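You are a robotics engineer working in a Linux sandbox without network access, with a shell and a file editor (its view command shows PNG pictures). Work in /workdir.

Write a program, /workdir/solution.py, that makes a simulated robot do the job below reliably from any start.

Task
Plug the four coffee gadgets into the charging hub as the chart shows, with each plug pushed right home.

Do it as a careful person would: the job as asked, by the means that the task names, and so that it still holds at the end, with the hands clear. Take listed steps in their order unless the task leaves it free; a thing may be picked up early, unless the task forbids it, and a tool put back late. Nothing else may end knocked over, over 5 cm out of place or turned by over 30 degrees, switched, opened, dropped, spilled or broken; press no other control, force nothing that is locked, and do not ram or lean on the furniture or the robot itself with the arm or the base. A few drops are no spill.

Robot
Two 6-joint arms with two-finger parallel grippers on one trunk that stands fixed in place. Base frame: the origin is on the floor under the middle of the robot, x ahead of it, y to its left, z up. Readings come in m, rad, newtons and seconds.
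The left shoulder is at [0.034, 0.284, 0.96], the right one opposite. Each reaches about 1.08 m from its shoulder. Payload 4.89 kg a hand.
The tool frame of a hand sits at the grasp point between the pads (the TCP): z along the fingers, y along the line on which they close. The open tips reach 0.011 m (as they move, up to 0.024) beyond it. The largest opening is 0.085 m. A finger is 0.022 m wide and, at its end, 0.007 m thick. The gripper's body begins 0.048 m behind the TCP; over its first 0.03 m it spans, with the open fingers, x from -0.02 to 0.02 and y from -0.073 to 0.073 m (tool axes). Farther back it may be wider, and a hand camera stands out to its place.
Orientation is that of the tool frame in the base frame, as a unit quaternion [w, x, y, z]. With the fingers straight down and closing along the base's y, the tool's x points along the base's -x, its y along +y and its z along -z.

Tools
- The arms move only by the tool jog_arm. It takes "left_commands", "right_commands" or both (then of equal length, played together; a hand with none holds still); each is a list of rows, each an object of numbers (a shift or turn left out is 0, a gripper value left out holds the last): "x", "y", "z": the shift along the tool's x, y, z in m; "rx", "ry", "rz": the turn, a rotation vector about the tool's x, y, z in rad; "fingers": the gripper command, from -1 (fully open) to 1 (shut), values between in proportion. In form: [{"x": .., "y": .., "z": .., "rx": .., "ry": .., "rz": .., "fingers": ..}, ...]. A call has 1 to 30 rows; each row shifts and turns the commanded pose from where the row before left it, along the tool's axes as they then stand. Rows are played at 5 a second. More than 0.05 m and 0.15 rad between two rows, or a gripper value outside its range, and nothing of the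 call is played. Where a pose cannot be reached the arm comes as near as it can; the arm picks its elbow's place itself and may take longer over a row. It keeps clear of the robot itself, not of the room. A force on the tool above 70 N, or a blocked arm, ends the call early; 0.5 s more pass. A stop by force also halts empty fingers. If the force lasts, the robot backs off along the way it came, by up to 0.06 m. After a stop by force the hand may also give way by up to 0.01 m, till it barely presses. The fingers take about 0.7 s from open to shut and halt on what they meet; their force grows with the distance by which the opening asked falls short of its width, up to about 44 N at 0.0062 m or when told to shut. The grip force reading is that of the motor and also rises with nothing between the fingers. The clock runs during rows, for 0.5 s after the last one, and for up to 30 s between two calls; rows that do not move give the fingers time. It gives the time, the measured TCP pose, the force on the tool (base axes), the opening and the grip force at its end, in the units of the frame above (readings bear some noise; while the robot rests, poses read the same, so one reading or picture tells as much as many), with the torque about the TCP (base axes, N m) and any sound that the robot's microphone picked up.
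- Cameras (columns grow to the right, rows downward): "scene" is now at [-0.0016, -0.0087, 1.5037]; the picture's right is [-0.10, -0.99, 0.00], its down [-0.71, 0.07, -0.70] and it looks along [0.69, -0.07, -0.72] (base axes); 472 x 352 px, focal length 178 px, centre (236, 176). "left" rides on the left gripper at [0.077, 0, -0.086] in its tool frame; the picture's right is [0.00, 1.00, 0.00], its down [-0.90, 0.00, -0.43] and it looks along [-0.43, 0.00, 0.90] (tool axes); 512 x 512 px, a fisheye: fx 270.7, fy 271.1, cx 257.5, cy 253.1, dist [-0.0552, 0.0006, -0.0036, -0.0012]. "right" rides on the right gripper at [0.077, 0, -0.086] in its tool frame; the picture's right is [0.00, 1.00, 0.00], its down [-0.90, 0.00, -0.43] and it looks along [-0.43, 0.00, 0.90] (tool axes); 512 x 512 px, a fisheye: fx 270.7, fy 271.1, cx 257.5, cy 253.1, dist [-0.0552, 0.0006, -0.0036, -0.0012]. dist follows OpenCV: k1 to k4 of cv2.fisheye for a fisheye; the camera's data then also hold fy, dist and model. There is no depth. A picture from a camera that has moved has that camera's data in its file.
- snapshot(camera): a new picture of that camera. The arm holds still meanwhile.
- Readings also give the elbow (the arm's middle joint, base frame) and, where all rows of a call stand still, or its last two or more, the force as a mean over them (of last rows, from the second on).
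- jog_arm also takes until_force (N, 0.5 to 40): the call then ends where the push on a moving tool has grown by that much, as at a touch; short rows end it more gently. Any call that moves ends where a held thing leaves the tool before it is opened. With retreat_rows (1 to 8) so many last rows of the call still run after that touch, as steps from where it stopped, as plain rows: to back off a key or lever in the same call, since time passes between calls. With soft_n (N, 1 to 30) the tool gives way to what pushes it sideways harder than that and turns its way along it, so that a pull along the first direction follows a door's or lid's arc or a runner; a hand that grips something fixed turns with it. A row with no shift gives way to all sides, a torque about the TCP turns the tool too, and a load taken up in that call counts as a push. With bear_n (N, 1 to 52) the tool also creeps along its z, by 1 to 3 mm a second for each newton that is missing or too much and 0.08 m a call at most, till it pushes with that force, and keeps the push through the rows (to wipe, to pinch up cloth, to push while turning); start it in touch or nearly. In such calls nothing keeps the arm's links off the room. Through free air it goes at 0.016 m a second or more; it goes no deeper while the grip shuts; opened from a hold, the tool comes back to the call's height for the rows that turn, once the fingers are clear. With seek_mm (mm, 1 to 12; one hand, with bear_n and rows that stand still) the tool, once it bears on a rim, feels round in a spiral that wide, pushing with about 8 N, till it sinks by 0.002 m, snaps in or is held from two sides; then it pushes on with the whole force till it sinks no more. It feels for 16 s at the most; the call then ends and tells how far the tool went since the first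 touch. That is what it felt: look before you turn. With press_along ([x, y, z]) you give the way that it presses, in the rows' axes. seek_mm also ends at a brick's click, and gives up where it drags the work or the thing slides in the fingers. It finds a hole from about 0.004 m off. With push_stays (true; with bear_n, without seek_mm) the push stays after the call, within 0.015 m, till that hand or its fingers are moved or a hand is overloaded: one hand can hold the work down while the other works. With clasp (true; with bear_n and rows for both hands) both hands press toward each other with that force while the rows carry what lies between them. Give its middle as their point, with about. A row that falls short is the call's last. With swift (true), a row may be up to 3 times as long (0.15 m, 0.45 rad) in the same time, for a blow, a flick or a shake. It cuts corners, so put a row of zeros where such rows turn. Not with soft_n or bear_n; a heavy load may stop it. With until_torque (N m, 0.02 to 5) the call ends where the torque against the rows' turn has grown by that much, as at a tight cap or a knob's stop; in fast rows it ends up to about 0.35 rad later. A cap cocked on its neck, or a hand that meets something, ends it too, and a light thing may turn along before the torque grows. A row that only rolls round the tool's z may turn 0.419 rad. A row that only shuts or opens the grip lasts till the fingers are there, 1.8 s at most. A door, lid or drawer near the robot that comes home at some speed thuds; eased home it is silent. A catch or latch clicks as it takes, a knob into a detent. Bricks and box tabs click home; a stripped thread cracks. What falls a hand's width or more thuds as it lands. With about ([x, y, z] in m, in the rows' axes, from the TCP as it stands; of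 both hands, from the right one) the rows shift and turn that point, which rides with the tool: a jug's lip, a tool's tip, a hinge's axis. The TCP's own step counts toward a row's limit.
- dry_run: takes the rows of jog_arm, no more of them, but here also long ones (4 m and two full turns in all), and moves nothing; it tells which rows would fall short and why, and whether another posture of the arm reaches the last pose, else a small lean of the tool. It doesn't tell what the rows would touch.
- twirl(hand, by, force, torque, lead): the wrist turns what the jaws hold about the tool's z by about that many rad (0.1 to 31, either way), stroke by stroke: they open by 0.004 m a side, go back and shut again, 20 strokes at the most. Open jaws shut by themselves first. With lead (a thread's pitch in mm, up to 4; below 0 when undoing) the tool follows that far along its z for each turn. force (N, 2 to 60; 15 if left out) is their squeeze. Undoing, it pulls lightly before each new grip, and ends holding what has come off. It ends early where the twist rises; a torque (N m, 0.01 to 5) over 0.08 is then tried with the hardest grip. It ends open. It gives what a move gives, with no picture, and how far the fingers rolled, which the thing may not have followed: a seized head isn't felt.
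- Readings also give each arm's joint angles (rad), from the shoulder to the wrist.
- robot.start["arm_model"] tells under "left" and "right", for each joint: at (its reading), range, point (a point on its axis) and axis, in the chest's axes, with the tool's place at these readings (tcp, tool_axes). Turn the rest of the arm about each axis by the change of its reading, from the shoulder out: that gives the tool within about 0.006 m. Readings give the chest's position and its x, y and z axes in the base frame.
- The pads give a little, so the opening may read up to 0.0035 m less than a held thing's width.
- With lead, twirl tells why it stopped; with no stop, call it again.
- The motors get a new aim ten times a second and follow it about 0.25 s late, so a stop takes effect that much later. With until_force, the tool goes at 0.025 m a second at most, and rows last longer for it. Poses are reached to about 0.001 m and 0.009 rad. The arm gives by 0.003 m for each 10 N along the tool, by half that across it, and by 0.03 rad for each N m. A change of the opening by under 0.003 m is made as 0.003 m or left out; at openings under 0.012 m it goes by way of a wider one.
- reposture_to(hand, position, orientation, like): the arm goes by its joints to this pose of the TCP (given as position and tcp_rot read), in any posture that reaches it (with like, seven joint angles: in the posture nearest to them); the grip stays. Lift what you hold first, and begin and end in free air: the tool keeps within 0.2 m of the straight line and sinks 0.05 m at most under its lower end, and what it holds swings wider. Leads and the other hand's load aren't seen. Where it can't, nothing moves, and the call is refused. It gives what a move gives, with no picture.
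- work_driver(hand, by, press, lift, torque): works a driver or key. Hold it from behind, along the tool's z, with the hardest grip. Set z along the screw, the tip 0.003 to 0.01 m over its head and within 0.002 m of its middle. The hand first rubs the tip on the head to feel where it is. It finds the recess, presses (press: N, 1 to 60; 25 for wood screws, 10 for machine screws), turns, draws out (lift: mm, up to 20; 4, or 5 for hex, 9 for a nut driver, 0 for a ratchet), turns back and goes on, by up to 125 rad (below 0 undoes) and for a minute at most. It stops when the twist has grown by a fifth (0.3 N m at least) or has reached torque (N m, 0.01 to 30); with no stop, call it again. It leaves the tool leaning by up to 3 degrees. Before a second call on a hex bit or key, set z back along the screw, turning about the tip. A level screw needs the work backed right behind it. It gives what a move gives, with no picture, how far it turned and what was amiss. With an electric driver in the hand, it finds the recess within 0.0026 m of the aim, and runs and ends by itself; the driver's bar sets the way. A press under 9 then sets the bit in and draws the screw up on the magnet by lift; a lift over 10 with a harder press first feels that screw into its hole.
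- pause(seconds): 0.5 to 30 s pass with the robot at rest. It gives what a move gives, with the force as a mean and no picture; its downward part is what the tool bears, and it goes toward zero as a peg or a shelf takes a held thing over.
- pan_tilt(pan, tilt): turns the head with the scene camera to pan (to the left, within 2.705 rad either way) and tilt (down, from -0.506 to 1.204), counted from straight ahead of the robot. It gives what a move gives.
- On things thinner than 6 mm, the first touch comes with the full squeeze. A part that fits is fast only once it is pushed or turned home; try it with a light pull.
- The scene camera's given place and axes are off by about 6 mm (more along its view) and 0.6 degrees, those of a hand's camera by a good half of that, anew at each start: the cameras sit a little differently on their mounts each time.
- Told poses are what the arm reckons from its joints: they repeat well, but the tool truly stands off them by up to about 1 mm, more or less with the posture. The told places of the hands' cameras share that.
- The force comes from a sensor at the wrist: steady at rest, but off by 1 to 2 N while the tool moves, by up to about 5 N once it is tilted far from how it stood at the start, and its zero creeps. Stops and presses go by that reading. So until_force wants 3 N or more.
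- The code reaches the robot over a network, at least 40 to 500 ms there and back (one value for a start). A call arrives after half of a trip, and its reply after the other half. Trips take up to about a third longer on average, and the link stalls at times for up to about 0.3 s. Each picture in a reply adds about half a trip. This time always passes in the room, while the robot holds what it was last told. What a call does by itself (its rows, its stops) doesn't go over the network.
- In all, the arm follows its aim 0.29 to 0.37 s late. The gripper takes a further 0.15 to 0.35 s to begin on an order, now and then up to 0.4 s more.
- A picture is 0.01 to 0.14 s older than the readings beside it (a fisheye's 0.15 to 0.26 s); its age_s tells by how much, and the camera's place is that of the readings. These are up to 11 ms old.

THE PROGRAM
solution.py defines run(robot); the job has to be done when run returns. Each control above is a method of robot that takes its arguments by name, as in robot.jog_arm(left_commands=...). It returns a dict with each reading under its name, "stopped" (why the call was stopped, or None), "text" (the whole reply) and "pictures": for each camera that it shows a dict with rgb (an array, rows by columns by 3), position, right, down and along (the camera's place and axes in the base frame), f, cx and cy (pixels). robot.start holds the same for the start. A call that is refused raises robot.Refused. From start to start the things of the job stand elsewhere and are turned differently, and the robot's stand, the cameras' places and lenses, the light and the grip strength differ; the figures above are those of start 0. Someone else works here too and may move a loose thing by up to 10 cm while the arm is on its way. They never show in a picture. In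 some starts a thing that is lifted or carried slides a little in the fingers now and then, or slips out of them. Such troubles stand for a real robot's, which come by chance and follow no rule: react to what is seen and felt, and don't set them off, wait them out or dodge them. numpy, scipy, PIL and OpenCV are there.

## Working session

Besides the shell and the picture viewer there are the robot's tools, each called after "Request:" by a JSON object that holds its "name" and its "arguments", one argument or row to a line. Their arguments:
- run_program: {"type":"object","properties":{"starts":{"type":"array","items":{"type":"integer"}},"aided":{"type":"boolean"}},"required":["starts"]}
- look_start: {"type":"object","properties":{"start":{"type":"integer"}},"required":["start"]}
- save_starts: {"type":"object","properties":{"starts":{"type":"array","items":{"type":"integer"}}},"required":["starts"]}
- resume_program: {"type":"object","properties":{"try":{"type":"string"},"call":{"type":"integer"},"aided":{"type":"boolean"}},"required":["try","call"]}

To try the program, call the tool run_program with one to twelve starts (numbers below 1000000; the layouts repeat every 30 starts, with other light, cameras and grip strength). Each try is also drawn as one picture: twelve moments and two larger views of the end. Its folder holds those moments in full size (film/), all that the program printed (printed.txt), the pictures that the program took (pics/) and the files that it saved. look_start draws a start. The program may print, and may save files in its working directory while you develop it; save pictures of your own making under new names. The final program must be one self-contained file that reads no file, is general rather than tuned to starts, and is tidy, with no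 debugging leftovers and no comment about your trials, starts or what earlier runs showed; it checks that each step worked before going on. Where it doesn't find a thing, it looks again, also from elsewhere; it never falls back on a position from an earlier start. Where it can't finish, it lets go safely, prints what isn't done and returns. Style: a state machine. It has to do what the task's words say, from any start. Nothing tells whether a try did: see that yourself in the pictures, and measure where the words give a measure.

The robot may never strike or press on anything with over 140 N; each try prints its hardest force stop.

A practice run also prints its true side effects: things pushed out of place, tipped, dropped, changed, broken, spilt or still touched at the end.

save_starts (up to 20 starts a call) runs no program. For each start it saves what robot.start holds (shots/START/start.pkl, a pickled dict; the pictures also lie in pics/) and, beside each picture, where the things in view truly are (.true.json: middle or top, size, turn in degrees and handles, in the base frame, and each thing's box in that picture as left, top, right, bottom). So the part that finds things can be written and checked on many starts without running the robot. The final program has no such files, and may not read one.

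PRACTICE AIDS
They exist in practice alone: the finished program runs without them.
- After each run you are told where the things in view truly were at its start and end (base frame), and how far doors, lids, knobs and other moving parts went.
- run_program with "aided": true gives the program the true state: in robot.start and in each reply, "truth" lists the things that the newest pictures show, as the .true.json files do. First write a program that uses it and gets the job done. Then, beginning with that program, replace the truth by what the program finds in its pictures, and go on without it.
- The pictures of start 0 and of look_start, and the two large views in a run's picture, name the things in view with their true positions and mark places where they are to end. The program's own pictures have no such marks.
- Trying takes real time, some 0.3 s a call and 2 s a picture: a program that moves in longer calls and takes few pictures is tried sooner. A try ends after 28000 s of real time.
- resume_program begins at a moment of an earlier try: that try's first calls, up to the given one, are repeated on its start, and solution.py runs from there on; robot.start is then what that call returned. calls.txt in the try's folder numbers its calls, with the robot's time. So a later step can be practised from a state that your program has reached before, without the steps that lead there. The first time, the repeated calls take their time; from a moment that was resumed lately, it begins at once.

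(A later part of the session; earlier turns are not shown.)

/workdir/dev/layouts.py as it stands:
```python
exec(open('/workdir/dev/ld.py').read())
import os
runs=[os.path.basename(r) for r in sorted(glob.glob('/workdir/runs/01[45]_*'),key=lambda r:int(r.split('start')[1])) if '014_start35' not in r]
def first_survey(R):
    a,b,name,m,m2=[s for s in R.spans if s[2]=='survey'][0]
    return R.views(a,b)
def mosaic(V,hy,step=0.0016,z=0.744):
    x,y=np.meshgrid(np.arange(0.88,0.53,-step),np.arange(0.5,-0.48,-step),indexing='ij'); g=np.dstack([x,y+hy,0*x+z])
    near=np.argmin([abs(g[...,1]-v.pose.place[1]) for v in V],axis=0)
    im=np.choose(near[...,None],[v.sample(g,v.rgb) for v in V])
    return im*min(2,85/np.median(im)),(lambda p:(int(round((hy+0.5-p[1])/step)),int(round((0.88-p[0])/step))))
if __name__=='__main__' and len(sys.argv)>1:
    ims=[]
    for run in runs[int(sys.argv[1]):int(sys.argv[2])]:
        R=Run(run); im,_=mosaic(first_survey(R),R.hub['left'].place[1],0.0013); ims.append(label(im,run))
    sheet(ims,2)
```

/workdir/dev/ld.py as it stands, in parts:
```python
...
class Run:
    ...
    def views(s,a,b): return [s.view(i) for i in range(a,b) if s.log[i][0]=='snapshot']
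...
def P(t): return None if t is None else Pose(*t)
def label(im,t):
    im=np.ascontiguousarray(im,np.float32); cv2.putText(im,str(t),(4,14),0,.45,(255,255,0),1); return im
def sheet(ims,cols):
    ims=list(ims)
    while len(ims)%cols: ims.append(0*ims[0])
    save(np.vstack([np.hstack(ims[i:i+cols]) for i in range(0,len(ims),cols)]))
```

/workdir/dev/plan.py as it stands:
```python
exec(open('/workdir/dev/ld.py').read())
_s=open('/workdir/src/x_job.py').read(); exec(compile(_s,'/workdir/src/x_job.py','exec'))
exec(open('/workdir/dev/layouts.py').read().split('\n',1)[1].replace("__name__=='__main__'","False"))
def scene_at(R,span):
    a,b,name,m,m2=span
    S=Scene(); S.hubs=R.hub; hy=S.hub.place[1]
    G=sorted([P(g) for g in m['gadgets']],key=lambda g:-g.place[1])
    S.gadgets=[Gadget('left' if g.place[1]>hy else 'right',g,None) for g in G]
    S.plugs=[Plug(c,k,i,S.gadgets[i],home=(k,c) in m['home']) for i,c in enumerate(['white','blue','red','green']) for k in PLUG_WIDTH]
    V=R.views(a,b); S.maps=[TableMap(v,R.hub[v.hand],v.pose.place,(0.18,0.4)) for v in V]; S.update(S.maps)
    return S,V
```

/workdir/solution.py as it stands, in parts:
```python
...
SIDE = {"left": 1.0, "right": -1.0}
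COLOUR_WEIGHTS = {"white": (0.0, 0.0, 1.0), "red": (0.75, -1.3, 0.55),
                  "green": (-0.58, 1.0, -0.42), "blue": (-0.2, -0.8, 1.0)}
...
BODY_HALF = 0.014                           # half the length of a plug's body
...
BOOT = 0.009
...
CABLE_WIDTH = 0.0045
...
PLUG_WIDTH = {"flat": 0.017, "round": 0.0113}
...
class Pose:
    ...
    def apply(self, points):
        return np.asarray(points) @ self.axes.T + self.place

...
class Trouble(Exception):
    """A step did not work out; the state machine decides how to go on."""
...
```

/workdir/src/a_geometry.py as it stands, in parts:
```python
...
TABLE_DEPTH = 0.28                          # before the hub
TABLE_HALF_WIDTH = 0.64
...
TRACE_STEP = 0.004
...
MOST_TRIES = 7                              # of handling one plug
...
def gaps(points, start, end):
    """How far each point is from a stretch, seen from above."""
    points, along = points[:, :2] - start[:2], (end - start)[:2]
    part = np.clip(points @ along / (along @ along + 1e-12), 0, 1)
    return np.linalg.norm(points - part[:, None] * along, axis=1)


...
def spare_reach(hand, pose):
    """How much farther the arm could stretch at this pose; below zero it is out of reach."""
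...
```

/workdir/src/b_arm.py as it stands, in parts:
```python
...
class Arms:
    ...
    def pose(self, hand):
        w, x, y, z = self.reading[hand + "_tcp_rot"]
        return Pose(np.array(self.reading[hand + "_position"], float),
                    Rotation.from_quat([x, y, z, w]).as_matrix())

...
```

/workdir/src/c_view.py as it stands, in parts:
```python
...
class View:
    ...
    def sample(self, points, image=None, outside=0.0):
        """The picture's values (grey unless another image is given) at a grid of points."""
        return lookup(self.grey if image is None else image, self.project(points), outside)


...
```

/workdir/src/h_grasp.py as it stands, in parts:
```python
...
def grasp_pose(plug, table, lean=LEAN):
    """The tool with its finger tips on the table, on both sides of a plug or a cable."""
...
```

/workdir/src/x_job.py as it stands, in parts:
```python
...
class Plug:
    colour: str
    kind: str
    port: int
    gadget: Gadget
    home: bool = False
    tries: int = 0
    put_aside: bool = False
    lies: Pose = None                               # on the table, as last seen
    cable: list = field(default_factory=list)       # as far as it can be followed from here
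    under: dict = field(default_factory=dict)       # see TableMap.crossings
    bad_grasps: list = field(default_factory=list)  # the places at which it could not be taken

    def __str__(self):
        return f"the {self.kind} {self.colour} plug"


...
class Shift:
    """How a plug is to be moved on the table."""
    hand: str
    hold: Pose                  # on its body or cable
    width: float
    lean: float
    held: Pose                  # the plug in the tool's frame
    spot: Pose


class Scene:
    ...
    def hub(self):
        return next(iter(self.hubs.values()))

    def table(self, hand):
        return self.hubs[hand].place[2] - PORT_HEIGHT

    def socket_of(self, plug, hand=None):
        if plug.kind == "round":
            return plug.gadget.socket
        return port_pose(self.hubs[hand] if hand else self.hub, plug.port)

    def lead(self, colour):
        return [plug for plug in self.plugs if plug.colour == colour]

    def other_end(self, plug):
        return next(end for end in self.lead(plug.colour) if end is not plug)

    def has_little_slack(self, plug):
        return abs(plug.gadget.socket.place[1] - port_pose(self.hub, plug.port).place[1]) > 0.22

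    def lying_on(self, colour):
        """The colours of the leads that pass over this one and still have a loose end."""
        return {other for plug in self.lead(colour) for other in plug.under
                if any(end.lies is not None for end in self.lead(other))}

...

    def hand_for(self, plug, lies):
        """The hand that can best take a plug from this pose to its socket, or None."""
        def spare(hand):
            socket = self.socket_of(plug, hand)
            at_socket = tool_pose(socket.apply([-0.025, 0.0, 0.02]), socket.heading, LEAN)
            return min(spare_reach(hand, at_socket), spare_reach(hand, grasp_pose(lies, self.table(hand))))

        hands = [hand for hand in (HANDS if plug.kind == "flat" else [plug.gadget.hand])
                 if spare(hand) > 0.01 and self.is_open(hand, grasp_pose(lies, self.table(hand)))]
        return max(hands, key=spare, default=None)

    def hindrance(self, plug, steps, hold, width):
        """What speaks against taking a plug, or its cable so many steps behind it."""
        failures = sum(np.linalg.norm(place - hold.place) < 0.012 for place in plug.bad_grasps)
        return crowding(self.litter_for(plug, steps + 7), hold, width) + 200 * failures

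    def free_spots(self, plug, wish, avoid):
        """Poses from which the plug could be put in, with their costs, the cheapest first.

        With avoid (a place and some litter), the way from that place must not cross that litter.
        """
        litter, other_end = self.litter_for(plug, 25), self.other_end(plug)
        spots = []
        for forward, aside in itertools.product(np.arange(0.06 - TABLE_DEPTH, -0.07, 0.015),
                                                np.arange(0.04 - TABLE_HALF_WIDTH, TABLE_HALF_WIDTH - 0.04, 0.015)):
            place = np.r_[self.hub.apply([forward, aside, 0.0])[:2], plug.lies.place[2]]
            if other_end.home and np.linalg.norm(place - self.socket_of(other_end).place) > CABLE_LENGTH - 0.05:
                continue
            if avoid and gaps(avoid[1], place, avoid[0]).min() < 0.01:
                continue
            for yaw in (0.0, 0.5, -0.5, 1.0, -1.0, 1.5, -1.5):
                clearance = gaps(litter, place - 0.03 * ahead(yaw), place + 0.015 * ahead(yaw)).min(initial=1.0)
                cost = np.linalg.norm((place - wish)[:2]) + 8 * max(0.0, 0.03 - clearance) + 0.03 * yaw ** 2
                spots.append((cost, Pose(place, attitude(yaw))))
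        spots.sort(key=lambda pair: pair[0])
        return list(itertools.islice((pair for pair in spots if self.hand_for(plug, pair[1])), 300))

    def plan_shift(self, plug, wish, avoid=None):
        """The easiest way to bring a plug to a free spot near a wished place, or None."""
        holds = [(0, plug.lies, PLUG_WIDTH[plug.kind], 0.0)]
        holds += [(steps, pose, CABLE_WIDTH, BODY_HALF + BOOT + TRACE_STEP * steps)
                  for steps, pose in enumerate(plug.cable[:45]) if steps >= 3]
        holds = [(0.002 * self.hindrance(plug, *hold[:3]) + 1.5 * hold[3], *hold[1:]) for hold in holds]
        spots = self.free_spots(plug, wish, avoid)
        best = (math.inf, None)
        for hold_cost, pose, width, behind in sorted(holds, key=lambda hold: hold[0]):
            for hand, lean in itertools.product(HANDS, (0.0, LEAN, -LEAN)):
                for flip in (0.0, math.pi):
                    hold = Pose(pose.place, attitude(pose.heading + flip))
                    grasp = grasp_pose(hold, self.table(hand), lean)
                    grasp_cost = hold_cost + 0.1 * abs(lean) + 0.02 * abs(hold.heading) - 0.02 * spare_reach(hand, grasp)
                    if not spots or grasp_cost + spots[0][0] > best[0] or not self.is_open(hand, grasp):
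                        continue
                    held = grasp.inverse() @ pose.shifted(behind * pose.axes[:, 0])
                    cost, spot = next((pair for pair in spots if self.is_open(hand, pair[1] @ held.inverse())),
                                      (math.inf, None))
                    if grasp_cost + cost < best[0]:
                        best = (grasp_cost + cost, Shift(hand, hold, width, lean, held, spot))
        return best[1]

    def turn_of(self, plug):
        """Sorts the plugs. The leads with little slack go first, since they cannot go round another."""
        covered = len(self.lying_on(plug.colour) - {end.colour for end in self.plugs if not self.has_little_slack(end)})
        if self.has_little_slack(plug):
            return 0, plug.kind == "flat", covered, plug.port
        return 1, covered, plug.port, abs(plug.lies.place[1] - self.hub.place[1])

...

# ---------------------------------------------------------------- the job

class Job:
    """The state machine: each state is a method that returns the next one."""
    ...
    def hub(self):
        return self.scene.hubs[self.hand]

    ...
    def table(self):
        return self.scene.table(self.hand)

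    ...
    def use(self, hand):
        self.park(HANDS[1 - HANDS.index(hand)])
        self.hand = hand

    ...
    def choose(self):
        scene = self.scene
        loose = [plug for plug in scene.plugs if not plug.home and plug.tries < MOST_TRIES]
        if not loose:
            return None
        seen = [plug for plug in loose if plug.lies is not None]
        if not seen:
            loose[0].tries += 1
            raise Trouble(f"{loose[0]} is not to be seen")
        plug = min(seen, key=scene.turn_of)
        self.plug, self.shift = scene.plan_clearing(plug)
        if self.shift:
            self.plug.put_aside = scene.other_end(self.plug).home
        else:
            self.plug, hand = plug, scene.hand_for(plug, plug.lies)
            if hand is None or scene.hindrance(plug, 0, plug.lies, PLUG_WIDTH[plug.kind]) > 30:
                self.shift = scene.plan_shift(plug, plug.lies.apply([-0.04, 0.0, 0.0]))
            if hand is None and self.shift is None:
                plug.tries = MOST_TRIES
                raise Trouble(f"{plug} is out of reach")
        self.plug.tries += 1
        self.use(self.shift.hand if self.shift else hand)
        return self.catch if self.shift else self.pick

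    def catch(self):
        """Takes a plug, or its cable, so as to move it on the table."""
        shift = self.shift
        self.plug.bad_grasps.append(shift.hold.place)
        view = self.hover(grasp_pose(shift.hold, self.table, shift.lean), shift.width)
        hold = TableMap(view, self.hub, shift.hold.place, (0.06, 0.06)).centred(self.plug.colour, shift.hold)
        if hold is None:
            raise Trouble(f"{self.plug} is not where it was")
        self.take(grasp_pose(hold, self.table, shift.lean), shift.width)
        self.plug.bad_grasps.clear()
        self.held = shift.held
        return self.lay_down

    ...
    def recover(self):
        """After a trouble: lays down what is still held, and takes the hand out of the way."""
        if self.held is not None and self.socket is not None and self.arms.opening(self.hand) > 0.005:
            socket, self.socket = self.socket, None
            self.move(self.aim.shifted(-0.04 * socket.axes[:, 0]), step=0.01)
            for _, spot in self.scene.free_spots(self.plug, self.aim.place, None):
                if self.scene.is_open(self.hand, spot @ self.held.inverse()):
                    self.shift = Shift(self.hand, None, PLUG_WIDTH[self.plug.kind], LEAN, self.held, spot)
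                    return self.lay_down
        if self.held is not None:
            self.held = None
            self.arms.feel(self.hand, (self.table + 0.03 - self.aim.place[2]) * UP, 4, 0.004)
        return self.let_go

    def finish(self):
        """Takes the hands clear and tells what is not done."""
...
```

```bash
cd /workdir && cat > tmp/t22.py <<'E'
exec(open('/workdir/dev/plan.py').read())
ims=[]
for run in ['014_start39','014_start42','015_start51','015_start54','015_start57','015_start48']:
    R=Run(run); S,V=scene_at(R,[s for s in R.spans if s[2]=='survey'][0])
    a,b=('green','blue') if run[-2:] not in('57','48') else ('green','white')
    ev=[(p.colour,p.cable[k].place) for c,o in ((a,b),(b,a)) for p in S.lead(c) for k in p.under.get(o,[])]
    c=np.mean([e[1] for e in ev],axis=0); v=min(V,key=lambda v:abs(v.pose.place[1]-c[1]))
    x,y=np.meshgrid(np.arange(0.06,-0.06,-0.0003),np.arange(0.036,-0.036,-0.0003),indexing='ij'); g=np.dstack([x+c[0],y+c[1],0*x+0.746])
    im=np.ascontiguousarray(v.sample(g,v.rgb)*1.3)
    for col,p in ev: cv2.circle(im,(int((0.036-p[1]+c[1])/0.0003)+(30 if col=='green' else -30),int((0.06-p[0]+c[0])/0.0003)),3,(0,255,0) if col=='green' else (80,80,255),-1)
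    ims.append(label(im,run)); print(run,[(p.kind[0]+p.colour[0],{o[0]:k.tolist() for o,k in p.under.items()}) for p in S.lead(a)+S.lead(b)])
sheet(ims,6)
E
python tmp/t22.py
```

```text
014_start39 [('fg', {'b': [29, 30]}), ('rg', {'b': [85, 86]}), ('fb', {'g': [82]}), ('rb', {'g': [34]})]
014_start42 [('fg', {'b': [33, 34]}), ('rg', {'b': [82, 83]}), ('fb', {'g': [88, 89]}), ('rb', {'g': [27, 28]})]
015_start51 [('fg', {'b': [38, 39], 'w': [55, 56, 57]}), ('rg', {'b': [77, 78], 'w': [11, 12, 59, 60]}), ('fb', {'g': [89, 90]}), ('rb', {'g': [12, 13]})]
015_start54 [('fg', {'b': [30, 31]}), ('rg', {'b': [84, 85]}), ('fb', {'g': [86]}), ('rb', {'g': [30, 31]})]
015_start57 [('fg', {'w': [90, 91]}), ('rg', {'w': [25, 26]}), ('fw', {'g': [31]}), ('rw', {'g': [86]})]
015_start48 [('fg', {'w': [86, 87, 92, 93, 94]}), ('rg', {'w': [21, 22, 27, 28, 29]}), ('fw', {}), ('rw', {})]
```

View /workdir/tmp/m.png

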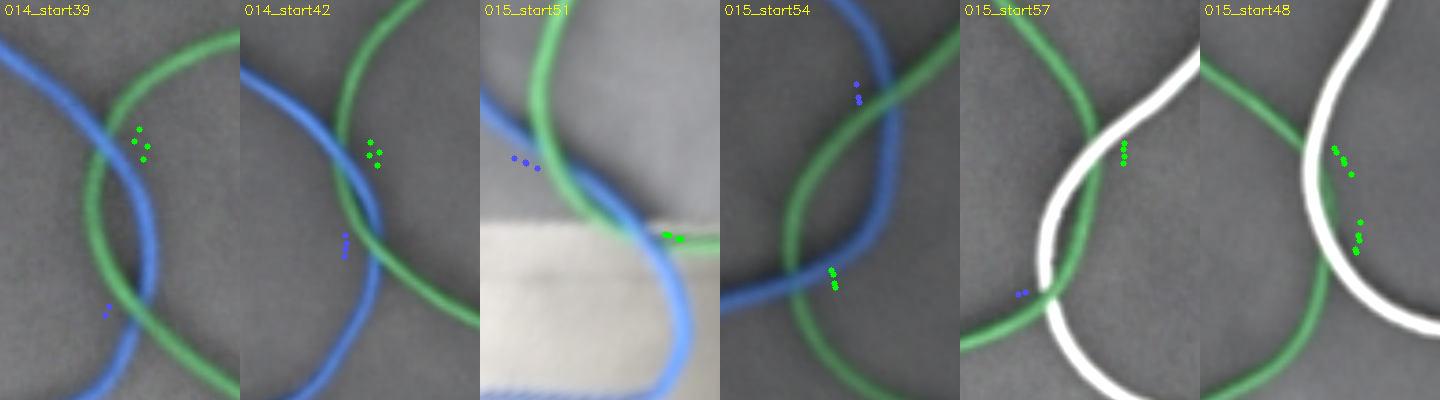

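```bash
cd /workdir && python - <<'E'
p='src/x_job.py'; s=open(p).read()
a=s.index('    def turn_of(self'); b=s.index('# ---------------------------------------------------------------- the job')
s=s[:a]+'''    def outwardness(self, plug):
        """How far a plug lies from the hub's middle toward its gadget's side."""
        return SIDE[plug.gadget.hand] * (plug.lies.place[1] - self.hub.place[1])

    def turn_of(self, plug):
        """Sorts the plugs. Leads with little slack cannot go round another lead, so they go first.

        Their round plugs go in before their flat ones, lest one lead fence in the other's plugs.
        """
        if not self.has_little_slack(plug.colour):
            return 2, plug.port, self.outwardness(plug)
        covered = any(self.has_little_slack(other) for other in self.lying_on(plug.colour))
        return int(plug.kind == "flat"), covered, self.outwardness(plug)

    def plan_unhooking(self, first, second):
        """For two leads that are hooked into each other: lays one end back behind its first dip."""
        def first_dip(plug):
            return plug.under.get(second if plug.colour == first else first, [math.inf])[0]

        for plug in sorted(self.lead(first) + self.lead(second), key=first_dip):
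            dip, other = first_dip(plug), second if plug.colour == first else first
            if dip == math.inf:
                break
            stretch = np.array([pose.place for pose in plug.cable[:dip]] + [plug.lies.place])
            over = [end.cable[k].place for end in self.lead(other) for k in end.under.get(plug.colour, [])]
            if any(gaps(stretch, place, place).min() < 0.008 for place in over):
                crossing = plug.cable[dip]
                across = min((pose for end in self.lead(other) for pose in end.cable),
                             key=lambda pose: np.linalg.norm(pose.place - crossing.place)).axes[:, 1]
                inward = across * np.sign(across @ crossing.axes[:, 0])
                wish = crossing.place + (BODY_HALF + BOOT + TRACE_STEP * dip) * inward
                return self.plan_shift(plug, wish, (crossing.place + 0.02 * inward, self.litter[other]))
        return None

    def plan_uncovering(self, lower, upper):
        """Takes one lead off another, if carrying the lower one would hook them into each other."""
        loose = [plug for plug in self.lead(lower) if plug.lies is not None]
        end = min((end for end in self.lead(upper) if end.lies is not None), key=self.outwardness)
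        in_way = any(gaps(self.litter[upper], plug.lies.place, self.socket_of(plug).place).min() < 0.01
                     for plug in loose)
        if self.has_little_slack(upper):
            needed = self.other_end(end).home and self.outwardness(end) < 0.4 and any(
                plug.kind == "round" for plug in loose)
        else:
            needed = in_way or any((np.diff(plug.under[upper]) > 2).sum() % 2 == 0
                                   for plug in loose if upper in plug.under)
        wish = self.hub.apply([0.1 - TABLE_DEPTH, SIDE[end.gadget.hand] * (TABLE_HALF_WIDTH - 0.09), 0.0])
        return self.plan_shift(end, wish) if needed else None

    def clearings(self):
        """The shifts that the leads' lying on each other calls for, the most pressing first."""
        pairs = [(lower, upper) for lower in COLOUR_WEIGHTS for upper in sorted(self.lying_on(lower))]
        for lower, upper in pairs:
            if lower < upper and (upper, lower) in pairs:
                yield self.plan_unhooking(lower, upper)
        for lower, upper in pairs:
            if self.has_little_slack(lower) and (upper, lower) not in pairs:
                yield self.plan_uncovering(lower, upper)


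'''+s[b:]
s=s.replace('''    def has_little_slack(self, plug):
        return''','''    def has_little_slack(self, colour):
        plug = self.lead(colour)[0]
        return''')
s=s.replace('''    put_aside: bool = False
''','')
s=s.replace('''    """How a plug is to be moved on the table."""
''','''    """How a plug is to be moved on the table."""
    plug: Plug
''')
s=s.replace("Shift(hand, hold, width","Shift(plug, hand, hold, width").replace("Shift(self.hand, None,","Shift(self.plug, self.hand, None,")
a=s.index("        plug = min(seen, key=scene.turn_of)"); b=s.index("    def catch(self)")
s=s[:a]+'''        plug = min(seen, key=scene.turn_of)
        hand = scene.hand_for(plug, plug.lies)
        self.shift = next((shift for shift in scene.clearings() if shift and shift.plug.tries < 3), None)
        if self.shift is None and (hand is None or scene.hindrance(plug, 0, plug.lies, PLUG_WIDTH[plug.kind]) > 30):
            self.shift = scene.plan_shift(plug, plug.lies.apply([-0.04, 0.0, 0.0]))
        if self.shift is None and hand is None:
            plug.tries = MOST_TRIES
            raise Trouble(f"{plug} is out of reach")
        self.plug = self.shift.plug if self.shift else plug
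        self.plug.tries += 1
        self.use(self.shift.hand if self.shift else hand)
        return self.catch if self.shift else self.pick

'''+s[b:]
open(p,'w').write(s)
E
cat > dev/hook.py <<'E'


# ---- development hook
import pickle as _pickle, time as _time
def _pp(p): return None if p is None else (p.place.copy(), p.axes.copy())
class _Rec:
    def __init__(s, robot):
        s._r = robot; s.start = robot.start; s.Refused = robot.Refused; s.n = 0; s.log = []; s.pics = 0; s.marks = []
    def __getattr__(s, name):
        f = getattr(s._r, name)
        def call(**kw):
            r = f(**kw); s.n += 1; s.pics += name == 'snapshot'
            s.log.append((name, kw, {k: v for k, v in r.items() if k != 'text'}))
            return r
        return call
    def mark(s, name, job, note=None):
        p = job.plug; S = job.scene; sh = job.shift
        s.marks.append((s.n, name, dict(hand=job.hand, plug=p and (p.kind, p.colour), lies=p and _pp(p.lies), held=_pp(job.held), socket=_pp(job.socket), note=note,
                                        shift=sh and (_pp(sh.hold), sh.width, sh.lean, _pp(sh.spot)),
                                        gadgets=[_pp(g.socket) for g in S.gadgets], home=[(q.kind, q.colour) for q in S.plugs if q.home])))
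    def save(s, job):
        _pickle.dump((dict(s.start), s.log), open('log.pkl', 'wb')); S = job.scene
        _pickle.dump(({h: (job.arms.correction[h], S.hubs[h].place, S.hubs[h].heading) for h in S.hubs}, s.marks), open('cal.pkl', 'wb'))

def run(robot):
    t0 = _time.time()
    robot = _Rec(robot); job = Job(robot); state = job.orient; story = []
    try:
        while state is not None and _time.time() - t0 < 2700:
            name = state.__name__; robot.mark(name, job)
            if name in ('pick', 'catch'): story.append(('' if name == 'pick' else '~' if job.shift.width == CABLE_WIDTH else '>') + job.plug.kind[0] + job.plug.colour[0])
            try:
                state = state()
            except (Trouble, robot.Refused) as trouble:
                story.append(f"[{robot.n} {name}: {str(trouble)[:70]}]"); robot.marks[-1][2]['note'] = str(trouble)
                job.troubles += 1
                state = job.recover if job.troubles < 8 else None
        robot.mark('finish', job); job.finish()
    finally:
        robot.save(job); print(' '.join(story), 'real', round(_time.time() - t0))
E
cat > dev/build.sh <<'E'
cd /workdir; cat src/[a-x]_*.py dev/hook.py > solution.py && python -c "exec(open('solution.py').read())" && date
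E
cat > tmp/t21.py <<'E'
exec(open('/workdir/dev/plan.py').read())
ims=[]
for run in runs:
    R=Run(run); t0=time.time(); S,V=scene_at(R,[s for s in R.spans if s[2]=='survey'][0]); t1=time.time()
    seen=[p for p in S.plugs if p.lies is not None]; plug=min(seen,key=S.turn_of); sh=next((s for s in S.clearings() if s),None)
    if sh is None and S.hand_for(plug,plug.lies) is None: sh=S.plan_shift(plug, plug.lies.apply([-0.04, 0.0, 0.0]))
    print(run[9:],plug.kind[0]+plug.colour[0],sh and (str(sh.plug),sh.hand,sh.width,sh.lean),'%.1f'%(time.time()-t1),end=' | ')
    if sh:
        im,px=mosaic(V,S.hub.place[1],0.0013); im=np.ascontiguousarray(im)
        cv2.arrowedLine(im,px(sh.spot.apply([-0.023,0,0])),px(sh.spot.apply([0.023,0,0])),(255,255,0),2,tipLength=.3); cv2.circle(im,px(sh.hold.place),7,(255,0,255),1); ims.append(label(im,run))
sheet(ims,2)
E
python tmp/t21.py
```

```text
30 rw None 0.0 | 32 rg None 0.0 | 33 rw None 0.0 | 35 rg ('the round green plug', 'left', 0.0113, 0.0) 1.0 | 36 rg None 0.0 | 37 rw None 0.0 | 39 rw ('the round blue plug', 'left', 0.0113, 0.0) 0.3 | 42 rg ('the round blue plug', 'left', 0.0113, 0.0) 0.3 | 43 rw ('the round white plug', 'right', 0.0113, 0.0) 1.0 | 44 rw None 0.0 | 45 rg ('the round blue plug', 'left', 0.0113, 0.0) 0.9 | 46 rw ('the round white plug', 'right', 0.0113, 0.0) 1.0 | 47 rw None 0.0 | 48 rw None 0.0 | 50 rw ('the flat white plug', 'right', 0.017, 0.0) 0.3 | 51 rw ('the flat green plug', 'left', 0.017, 0.0) 0.2 | 52 rw None 0.0 | 54 rw ('the flat green plug', 'left', 0.017, 0.0) 0.4 | 55 rg None 0.0 | 56 rg None 0.0 | 57 rw ('the flat white plug', 'right', 0.017, 0.0) 0.4 | 58 rw None 0.0 | 59 rw None 0.0 | 
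```

View /workdir/tmp/m.png

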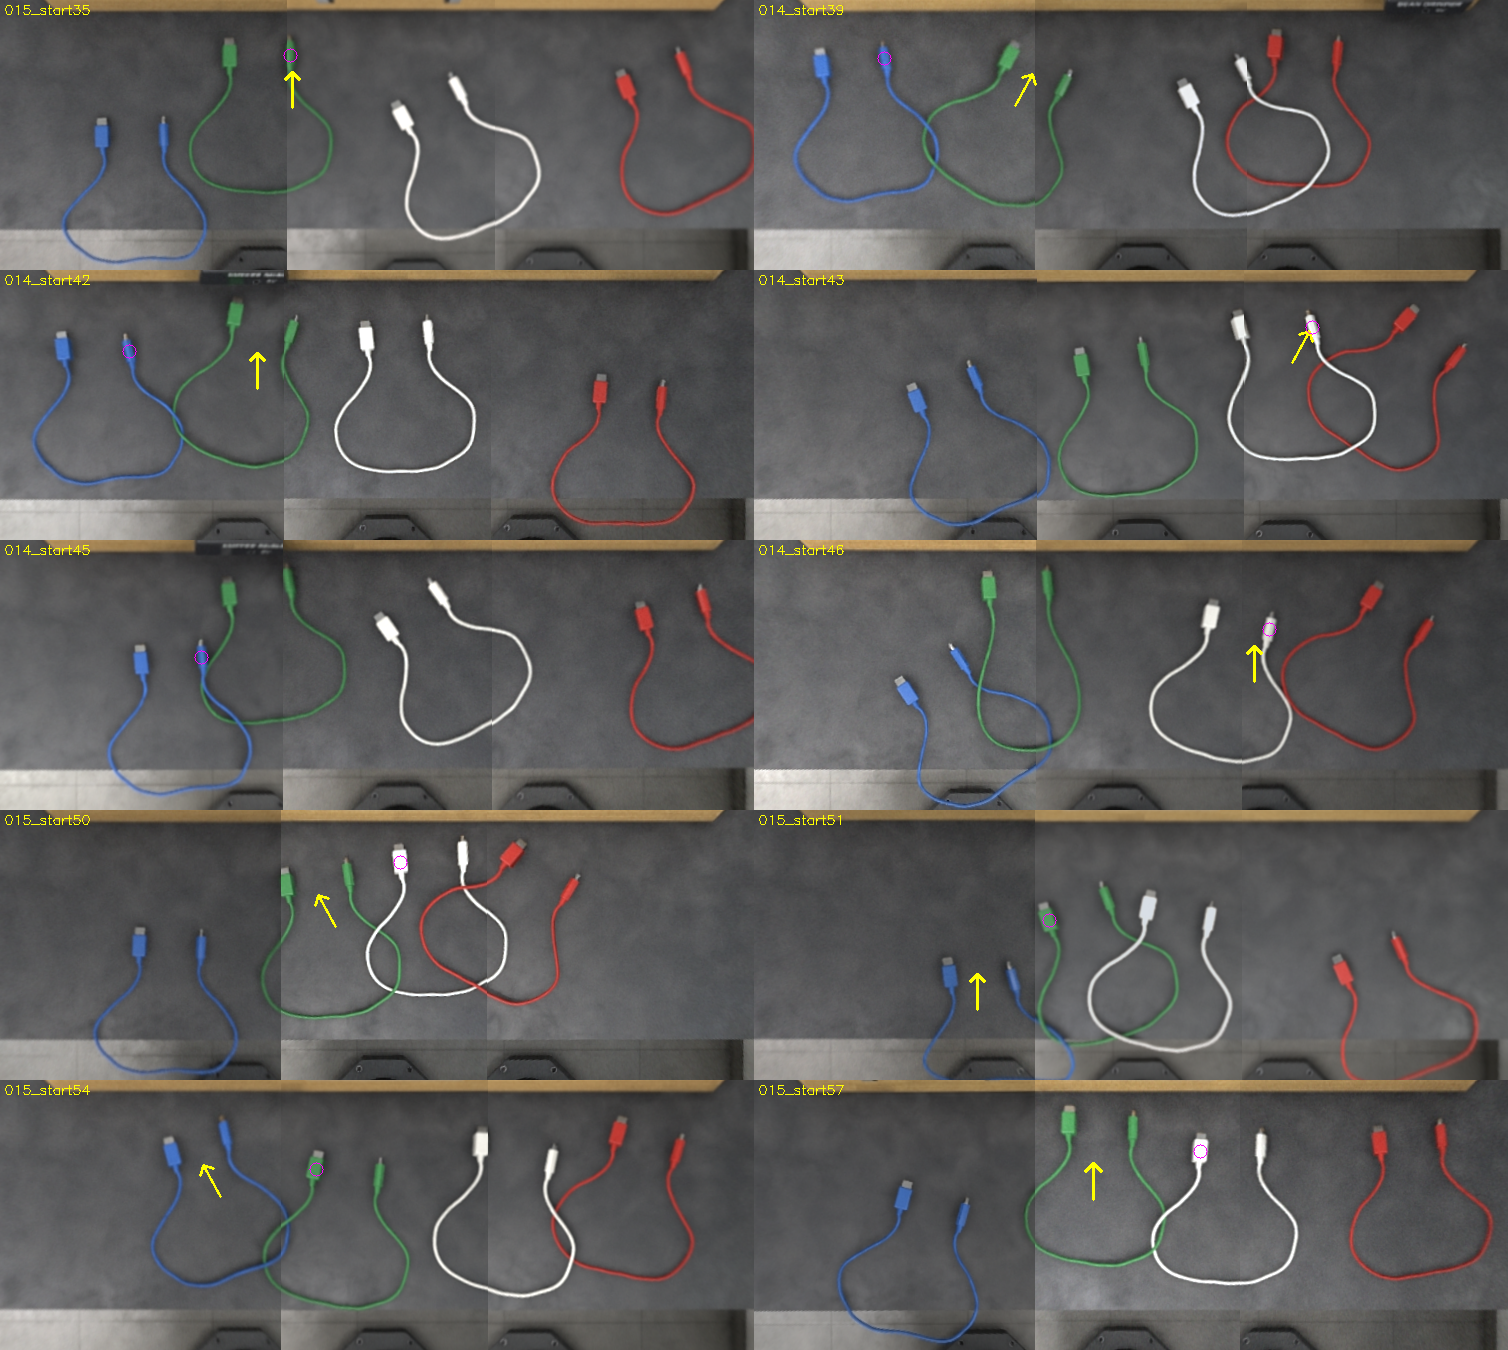

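```bash
cd /workdir && python - <<'E'
p='src/x_job.py'; s=open(p).read()
s=s.replace("def hand_for(self, plug, lies):","def hand_for(self, plug, lies, margin=0.0):")
s=s.replace('''            return min(spare_reach(hand, at_socket), spare_reach(hand, grasp_pose(lies, self.table(hand))))
''','''            return min(spare_reach(hand, at_socket), spare_reach(hand, grasp_pose(lies, self.table(hand))) - margin)
''')
s=s.replace("if self.hand_for(plug, pair[1])), 300))","if self.hand_for(plug, pair[1], 0.025)), 300))")
s=s.replace('''                cost = np.linalg.norm((place - wish)[:2]) + 8 * max(0.0, 0.03 - clearance) + 0.03 * yaw ** 2
''','''                closeness = np.interp(clearance, (0.0, 0.03, 0.045), (0.3, 0.025, 0.0))
                cost = np.linalg.norm((place - wish)[:2]) + closeness + 0.03 * yaw ** 2
''')
open(p,'w').write(s)
E
bash dev/build.sh
```

```text
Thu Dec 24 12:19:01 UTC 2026
```

Request:
{"name": "run_program", "arguments": {
  "starts": [0,2,9,10,14,16,20,24],
  "aided": true
}}

```text
start 0: the program ran to its end; ended at 1169 s after 524 calls; force stops 0; side effects: dock blue lead usb on the floor; dock blue lead dc on the floor; picture: runs/016_start0/film.png
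truly, at the start (base frame, m): white lead middle [0.666, -0.045, 0.742]; flat white plug middle [0.785, -0.021, 0.745], turned -97.0 degrees; round white plug middle [0.775, -0.1, 0.746], turned -97.0 degrees; blue lead middle [0.663, 0.27, 0.744]; flat blue plug middle [0.773, 0.328, 0.745], turned -80.0 degrees; round blue plug middle [0.784, 0.247, 0.746], turned -84.0 degrees; red lead middle [0.636, -0.336, 0.742]; flat red plug middle [0.748, -0.285, 0.745], turned -85.0 degrees; round red plug middle [0.755, -0.365, 0.746], turned -85.0 degrees; green lead middle [0.697, 0.173, 0.742]; flat green plug middle [0.819, 0.172, 0.745], turned -109.0 degrees; round green plug middle [0.793, 0.097, 0.746], turned -109.0 degrees
truly, at the end (base frame, m): white lead middle [0.788, 0.158, 0.754]; flat white plug middle [0.76, 0.041, 0.745], turned -16.0 degrees; round white plug middle [0.852, 0.352, 0.783], turned -90.0 degrees; blue lead middle [0.788, 0.912, 0.005]; red lead middle [0.74, -0.146, 0.756]; flat red plug middle [0.851, -0.022, 0.785], turned -90.0 degrees; round red plug middle [0.852, -0.198, 0.783], turned -90.0 degrees; green lead middle [0.753, -0.175, 0.755]; flat green plug middle [0.851, -0.066, 0.785], turned -90.0 degrees; round green plug middle [0.852, -0.341, 0.783], turned -90.0 degrees; bean grinder middle [0.923, -0.341, 0.861], turned -90.0 degrees; milk frother middle [0.923, 0.352, 0.885], turned -90.0 degrees
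Not plugged in: the flat white plug, the flat blue plug, the round blue plug.
rw >rb >rb >fb ~fw >fw >fw ~rb >fb ~rg [268 catch: something is under the fingers] ~rg ~rg rg ~fw [344 catch: something is under the fingers] ~fw [357 catch: something is under the fingers] ~fw [371 catch: something is under the fingers] ~fw [385 catch: something is under the fingers] ~fg fg fb [438 pick: the flat blue plug is not where it was] ~fb fr rr [514 choose: the flat blue plug is not to be seen] [523 choose: the flat blue plug is not to be seen] real 2599

start 2: the program ran to its end; ended at 749 s after 360 calls; force stops 0; side effects: none; picture: runs/016_start2/film.png
truly, at the start (base frame, m): white lead middle [0.65, 0.033, 0.742]; flat white plug middle [0.759, 0.084, 0.745], turned -83.0 degrees; round white plug middle [0.771, 0.002, 0.746], turned -83.0 degrees; blue lead middle [0.689, 0.366, 0.742]; flat blue plug middle [0.808, 0.337, 0.745], turned -123.0 degrees; round blue plug middle [0.764, 0.27, 0.746], turned -123.0 degrees; red lead middle [0.694, -0.249, 0.742]; flat red plug middle [0.815, -0.267, 0.745], turned -118.0 degrees; round red plug middle [0.778, -0.338, 0.746], turned -118.0 degrees; green lead middle [0.695, 0.083, 0.743]; flat green plug middle [0.808, 0.129, 0.745], turned -87.0 degrees; round green plug middle [0.813, 0.049, 0.746], turned -87.0 degrees; milk frother middle [0.911, 0.397, 0.885], turned -81.0 degrees; coffee scale middle [0.913, 0.239, 0.788], turned -99.0 degrees; mug warmer middle [0.889, -0.141, 0.786], turned -91.0 degrees; bean grinder middle [0.917, -0.293, 0.861], turned -89.0 degrees
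truly, at the end (base frame, m): white lead middle [0.752, 0.224, 0.773]; flat white plug middle [0.851, 0.116, 0.785], turned 90.0 degrees; round white plug middle [0.852, 0.395, 0.782], turned -87.0 degrees; blue lead middle [0.771, 0.125, 0.761]; flat blue plug middle [0.851, 0.072, 0.785], turned -90.0 degrees; round blue plug middle [0.852, 0.239, 0.783], turned -90.0 degrees; red lead middle [0.738, -0.082, 0.754]; flat red plug middle [0.851, 0.028, 0.785], turned -90.0 degrees; round red plug middle [0.852, -0.142, 0.783], turned -90.0 degrees; green lead middle [0.789, -0.105, 0.773]; flat green plug middle [0.851, -0.016, 0.785], turned 90.0 degrees; round green plug middle [0.852, -0.292, 0.783], turned -91.0 degrees; milk frother middle [0.923, 0.396, 0.885], turned -90.0 degrees; bean grinder middle [0.923, -0.292, 0.861], turned -90.0 degrees
All eight plugs are home.
rg >fg ~rw rw fw [187 pick: the fingers do not hold the flat white plug] fw fg rb ~fb [276 catch: the fingers do not hold the flat blue plug] fb fr rr real 1632

start 9: the program ran to its end; ended at 1172 s after 526 calls; force stops 0; side effects: none; picture: runs/016_start9/film.png
truly, at the start (base frame, m): white lead middle [0.672, -0.154, 0.743]; flat white plug middle [0.754, -0.061, 0.745], turned -64.0 degrees; round white plug middle [0.789, -0.133, 0.746], turned -63.0 degrees; blue lead middle [0.684, 0.355, 0.743]; flat blue plug middle [0.794, 0.411, 0.745], turned -82.0 degrees; round blue plug middle [0.803, 0.33, 0.746], turned -81.0 degrees; red lead middle [0.699, -0.204, 0.742]; flat red plug middle [0.817, -0.176, 0.745], turned -95.0 degrees; round red plug middle [0.809, -0.256, 0.746], turned -95.0 degrees; green lead middle [0.685, 0.19, 0.743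]; flat green plug middle [0.804, 0.172, 0.745], turned -118.0 degrees; round green plug middle [0.768, 0.1, 0.746], turned -117.0 degrees; bean grinder middle [0.897, -0.361, 0.86], turned -94.0 degrees; mug warmer middle [0.905, -0.197, 0.787], turned -86.0 degrees; milk frother middle [0.915, 0.319, 0.885], turned -94.0 degrees; coffee scale middle [0.905, 0.177, 0.788], turned -86.0 degrees
truly, at the end (base frame, m): white lead middle [0.715, 0.227, 0.751]; flat white plug middle [0.684, 0.206, 0.748], turned -75.0 degrees; round white plug middle [0.849, 0.327, 0.782], turned -94.0 degrees; blue lead middle [0.772, 0.071, 0.762]; flat blue plug middle [0.851, 0.022, 0.785], turned -90.0 degrees; round blue plug middle [0.852, 0.181, 0.783], turned -89.0 degrees; red lead middle [0.747, -0.156, 0.756]; flat red plug middle [0.851, -0.022, 0.785], turned -90.0 degrees; round red plug middle [0.852, -0.198, 0.783], turned -90.0 degrees; green lead middle [0.747, -0.198, 0.757]; flat green plug middle [0.851, -0.066, 0.785], turned -90.0 degrees; round green plug middle [0.852, -0.359, 0.783], turned -90.0 degrees; bean grinder middle [0.923, -0.359, 0.861], turned -90.0 degrees; milk frother middle [0.921, 0.322, 0.885], turned -94.0 degrees
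Not plugged in: the flat white plug, the round white plug.
>rb rw >fw rg ~fg fg fw [232 pick: the fingers do not hold the flat white plug] ~fw [246 catch: something is under the fingers] ~fw fw [283 pick: the fingers do not hold the flat white plug] ~fw fw [356 push_home: the flat white plug does not enter its socket] rw [380 line_up: the socket for the round white plug is not where it was] rb fb fr rr [507 choose: the round white plug is not to be seen] [516 choose: the round white plug is not to be seen] [525 choose: the round white plug is not to be seen] real 2444

start 10: the program ran to its end; ended at 908 s after 372 calls; force stops 0; side effects: none; picture: runs/016_start10/film.png
truly, at the start (base frame, m): white lead middle [0.667, -0.196, 0.742]; flat white plug middle [0.746, -0.103, 0.745], turned -60.0 degrees; round white plug middle [0.787, -0.172, 0.746], turned -60.0 degrees; blue lead middle [0.664, 0.353, 0.742]; flat blue plug middle [0.786, 0.35, 0.745], turned -111.0 degrees; round blue plug middle [0.758, 0.275, 0.746], turned -111.0 degrees; red lead middle [0.672, -0.38, 0.742]; flat red plug middle [0.751, -0.287, 0.745], turned -60.0 degrees; round red plug middle [0.792, -0.355, 0.746], turned -60.0 degrees; green lead middle [0.692, 0.054, 0.742]; flat green plug middle [0.77, 0.147, 0.745], turned -59.0 degrees; round green plug middle [0.811, 0.079, 0.746], turned -59.0 degrees; bean grinder middle [0.919, -0.344, 0.861], turned -90.0 degrees; mug warmer middle [0.904, -0.178, 0.787], turned -90.0 degrees
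truly, at the end (base frame, m): white lead middle [0.779, 0.17, 0.781]; flat white plug middle [0.851, 0.066, 0.785], turned 90.0 degrees; round white plug middle [0.852, 0.357, 0.784], turned -89.0 degrees; blue lead middle [0.776, 0.077, 0.764]; flat blue plug middle [0.851, 0.022, 0.785], turned -90.0 degrees; round blue plug middle [0.852, 0.205, 0.783], turned -90.0 degrees; red lead middle [0.739, -0.143, 0.758]; flat red plug middle [0.851, -0.022, 0.785], turned -89.0 degrees; round red plug middle [0.852, -0.178, 0.783], turned -90.0 degrees; green lead middle [0.745, -0.183, 0.76]; flat green plug middle [0.851, -0.066, 0.785], turned -90.0 degrees; round green plug middle [0.852, -0.344, 0.783], turned -91.0 degrees; bean grinder middle [0.923, -0.344, 0.861], turned -90.0 degrees; milk frother middle [0.923, 0.358, 0.885], turned -90.0 degrees
All eight plugs are home.
>rw rw >fw [136 catch: the fingers do not hold the flat white plug] ~fw rg fg fw rb fb fr ~rr ~rr rr real 2002

start 14: the program ran to its end; ended at 821 s after 361 calls; force stops 0; side effects: none; picture: runs/016_start14/film.png
truly, at the start (base frame, m): white lead middle [0.673, -0.176, 0.742]; flat white plug middle [0.779, -0.123, 0.745], turned -84.0 degrees; round white plug middle [0.795, -0.201, 0.746], turned -82.0 degrees; blue lead middle [0.692, 0.208, 0.742]; flat blue plug middle [0.774, 0.298, 0.745], turned -61.0 degrees; round blue plug middle [0.812, 0.228, 0.746], turned -61.0 degrees; red lead middle [0.646, -0.272, 0.744]; flat red plug middle [0.768, -0.273, 0.746], turned -110.0 degrees; round red plug middle [0.741, -0.353, 0.746], turned -112.0 degrees; green lead middle [0.649, 0.062, 0.744]; flat green plug middle [0.768, 0.044, 0.745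], turned -119.0 degrees; round green plug middle [0.733, -0.028, 0.746], turned -117.0 degrees; bean grinder middle [0.918, -0.385, 0.861], turned -93.0 degrees; mug warmer middle [0.895, -0.254, 0.786], turned -93.0 degrees
truly, at the end (base frame, m): white lead middle [0.799, 0.108, 0.762]; flat white plug middle [0.851, 0.016, 0.784], turned -90.0 degrees; round white plug middle [0.852, 0.281, 0.783], turned -90.0 degrees; blue lead middle [0.766, 0.032, 0.764]; flat blue plug middle [0.851, -0.028, 0.785], turned -90.0 degrees; round blue plug middle [0.852, 0.146, 0.783], turned -90.0 degrees; red lead middle [0.737, -0.196, 0.756]; flat red plug middle [0.851, -0.072, 0.785], turned -90.0 degrees; round red plug middle [0.852, -0.252, 0.783], turned -90.0 degrees; green lead middle [0.747, -0.226, 0.755]; flat green plug middle [0.851, -0.116, 0.785], turned -90.0 degrees; round green plug middle [0.852, -0.384, 0.783], turned -91.0 degrees; bean grinder middle [0.923, -0.385, 0.861], turned -90.0 degrees
All eight plugs are home.
>rw rw ~fw rg fg fw ~rb rb fb fr ~rr rr real 1794

start 16: the program ran to its end; ended at 697 s after 324 calls; force stops 0; side effects: none; picture: runs/016_start16/film.png
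truly, at the start (base frame, m): white lead middle [0.658, -0.208, 0.742]; flat white plug middle [0.78, -0.192, 0.745], turned -102.0 degrees; round white plug middle [0.764, -0.271, 0.746], turned -102.0 degrees; blue lead middle [0.607, 0.103, 0.741]; flat blue plug middle [0.681, 0.2, 0.745], turned -56.0 degrees; round blue plug middle [0.726, 0.134, 0.746], turned -56.0 degrees; red lead middle [0.686, -0.375, 0.742]; flat red plug middle [0.804, -0.402, 0.745], turned -122.0 degrees; round red plug middle [0.762, -0.47, 0.746], turned -122.0 degrees; green lead middle [0.689, 0.045, 0.744]; flat green plug middle [0.816, 0.096, 0.745], turned -85.0 degrees; round green plug middle [0.823, 0.017, 0.746], turned -85.0 degrees
truly, at the end (base frame, m): white lead middle [0.746, 0.088, 0.771]; flat white plug middle [0.851, -0.034, 0.785], turned -90.0 degrees; round white plug middle [0.852, 0.233, 0.783], turned -90.0 degrees; blue lead middle [0.774, -0.026, 0.763]; flat blue plug middle [0.851, -0.078, 0.785], turned -90.0 degrees; round blue plug middle [0.852, 0.092, 0.783], turned -90.0 degrees; red lead middle [0.738, -0.239, 0.758]; flat red plug middle [0.851, -0.122, 0.785], turned -90.0 degrees; round red plug middle [0.852, -0.295, 0.783], turned -89.0 degrees; green lead middle [0.737, -0.292, 0.757]; flat green plug middle [0.851, -0.166, 0.785], turned -90.0 degrees; round green plug middle [0.852, -0.443, 0.783], turned -89.0 degrees; bean grinder middle [0.923, -0.443, 0.861], turned -90.0 degrees
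All eight plugs are home.
>rw rw ~fw rg fg fw rb fb fr rr real 1534

start 20: the program ran to its end; ended at 1206 s after 502 calls; force stops 0; side effects: none; picture: runs/016_start20/film.png
truly, at the start (base frame, m): white lead middle [0.702, -0.069, 0.743]; flat white plug middle [0.813, -0.02, 0.746], turned -84.0 degrees; round white plug middle [0.823, -0.101, 0.746], turned -87.0 degrees; blue lead middle [0.589, 0.284, 0.737]; flat blue plug middle [0.705, 0.319, 0.745], turned -92.0 degrees; round blue plug middle [0.702, 0.24, 0.746], turned -92.0 degrees; red lead middle [0.706, -0.138, 0.744]; flat red plug middle [0.821, -0.168, 0.746], turned -129.0 degrees; round red plug middle [0.777, -0.241, 0.746], turned -121.0 degrees; green lead middle [0.674, 0.069, 0.743]; flat green plug middle [0.782, 0.126, 0.745], turned -81.0 degrees; round green plug middle [0.795, 0.047, 0.746], turned -81.0 degrees; bean grinder middle [0.918, -0.33, 0.861], turned -90.0 degrees
truly, at the end (base frame, m): white lead middle [0.756, 0.174, 0.767]; flat white plug middle [0.851, 0.066, 0.785], turned 90.0 degrees; round white plug middle [0.852, 0.351, 0.783], turned -90.0 degrees; blue lead middle [0.768, 0.094, 0.771]; flat blue plug middle [0.851, 0.022, 0.785], turned -90.0 degrees; round blue plug middle [0.852, 0.205, 0.783], turned -90.0 degrees; red lead middle [0.736, -0.113, 0.758]; flat red plug middle [0.851, -0.022, 0.785], turned -90.0 degrees; round red plug middle [0.852, -0.198, 0.783], turned -91.0 degrees; green lead middle [0.727, -0.191, 0.752]; flat green plug middle [0.734, -0.115, 0.745], turned -23.0 degrees; round green plug middle [0.852, -0.33, 0.783], turned -90.0 degrees; bean grinder middle [0.923, -0.33, 0.861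], turned -90.0 degrees; milk frother middle [0.923, 0.351, 0.885], turned -90.0 degrees
Not plugged in: the flat green plug.
>fr rw rg ~fg fg [178 pick: the fingers do not hold the flat green plug] ~fg fw fg [241 pick: the fingers do not hold the flat green plug] ~fg fg [315 push_home: the flat green plug does not enter its socket] >fg rb fb rr fr [464 push_home: the flat red plug does not enter its socket] fr real 2460

start 24: the program ran to its end; ended at 1408 s after 536 calls; force stops 0; side effects: dock red lead dc is still touched; picture: runs/016_start24/film.png
truly, at the start (base frame, m): white lead middle [0.668, -0.155, 0.743]; flat white plug middle [0.796, -0.124, 0.745], turned -92.0 degrees; round white plug middle [0.775, -0.217, 0.746], turned -102.0 degrees; blue lead middle [0.684, 0.214, 0.743]; flat blue plug middle [0.783, 0.277, 0.745], turned -75.0 degrees; round blue plug middle [0.81, 0.209, 0.746], turned -77.0 degrees; red lead middle [0.688, -0.31, 0.742]; flat red plug middle [0.81, -0.303, 0.745], turned -106.0 degrees; round red plug middle [0.788, -0.38, 0.746], turned -106.0 degrees; green lead middle [0.647, 0.062, 0.743]; flat green plug middle [0.766, 0.089, 0.746], turned -102.0 degrees; round green plug middle [0.756, 0.008, 0.746], turned -96.0 degrees; bean grinder middle [0.917, -0.361, 0.861], turned -94.0 degrees; milk frother middle [0.916, 0.358, 0.885], turned -89.0 degrees; coffee scale middle [0.905, 0.203, 0.788], turned -80.0 degrees; mug warmer middle [0.912, -0.189, 0.787], turned -94.0 degrees
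truly, at the end (base frame, m): white lead middle [0.682, 0.527, 0.754]; flat white plug middle [0.68, 0.574, 0.748], turned -111.0 degrees; round white plug middle [0.844, 0.39, 0.783], turned -110.0 degrees; blue lead middle [0.779, 0.145, 0.76]; flat blue plug middle [0.851, 0.022, 0.785], turned -90.0 degrees; round blue plug middle [0.852, 0.203, 0.783], turned -89.0 degrees; red lead middle [0.588, -0.343, 0.832]; flat red plug middle [0.738, -0.363, 0.75], turned -157.0 degrees; round red plug middle [0.56, -0.42, 1.0], turned -90.0 degrees; green lead middle [0.741, -0.218, 0.759]; flat green plug middle [0.851, -0.066, 0.785], turned -90.0 degrees; round green plug middle [0.852, -0.36, 0.783], turned -91.0 degrees; bean grinder middle [0.923, -0.36, 0.861], turned -90.0 degrees; milk frother middle [0.912, 0.368, 0.885], turned -107.0 degrees
Not plugged in: the flat white plug, the round red plug.
>fg >rb rw [128 pick: the round white plug is not where it was] ~rw rw >fw rg fg ~fw >fw ~fw fw [305 pick: the fingers do not hold the flat white plug] ~fw ~fw fb ~rb fb ~rb fb rb fr >rr rr real 2720
```

```bash
cd /workdir && cat > dev/story.py <<'E'
exec(open('/workdir/dev/ld.py').read())
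def mosaic(V,hy,step,z=0.746,half=0.66):
    x,y=np.meshgrid(np.arange(0.90,0.53,-step),np.arange(half,-half,-step),indexing='ij'); g=np.dstack([x,y+hy,0*x+z])
    near=np.argmin([abs(g[...,1]-v.pose.place[1]) for v in V],axis=0)
    im=np.choose(near[...,None],[v.sample(g,v.rgb) for v in V])
    return np.ascontiguousarray(im*min(2,85/np.median(im))),(lambda p:(int(round((hy+half-p[1])/step)),int(round((0.90-p[0])/step))))
def story(run,first=0,last=99,step=0.0026):
    R=Run(run); hy=R.hub['left'].place[1]; ims=[]
    idx=[i for i,s in enumerate(R.spans) if s[2]=='survey']
    for n,i in enumerate(idx):
        if not first<=n<last: continue
        a,b,name,m,m2=R.spans[i]; V=R.views(a,b)
        if len(V)<3: continue
        im,px=mosaic(V,hy,step); t=f'{run[9:]}.{n} @{a}'
        nxt=R.spans[i+2] if i+2<len(R.spans) else None
        if nxt and nxt[2] in('pick','catch'):
            m=nxt[3]; t+=f" {nxt[2]} {m['plug'][0][0]}{m['plug'][1][0]} {m['hand'][0]}"; L=P(m['lies'])
            cv2.line(im,px(L.apply([0.026,0,0])),px(L.apply([0.045,0,0])),(255,0,255),1)
            if m['shift']:
                h,w,l,s=m['shift']; s=P(s); cv2.circle(im,px(h[0]),6,(255,0,255),1)
                cv2.arrowedLine(im,px(s.apply([-0.023,0,0])),px(s.apply([0.023,0,0])),(255,255,0),1,tipLength=.3)
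        notes=[s[3]['note'] for s in R.spans[i+1:(idx[n+1] if n+1<len(idx) else None)] if s[3].get('note')]
        if notes: t+=' ! '+notes[0][-26:]
        ims.append(label(im,t))
    return ims
if __name__=='__main__':
    ims=[]; step=0.0026; cols=3
    for arg in sys.argv[1:]:
        if arg=='-z': step=0.00175; cols=2; continue
        run,*r=arg.split(':'); ims+=story(run,*map(int,r),step=step)
    sheet(ims,cols)
E
python dev/story.py 016_start0
```

```text
(no output)
```

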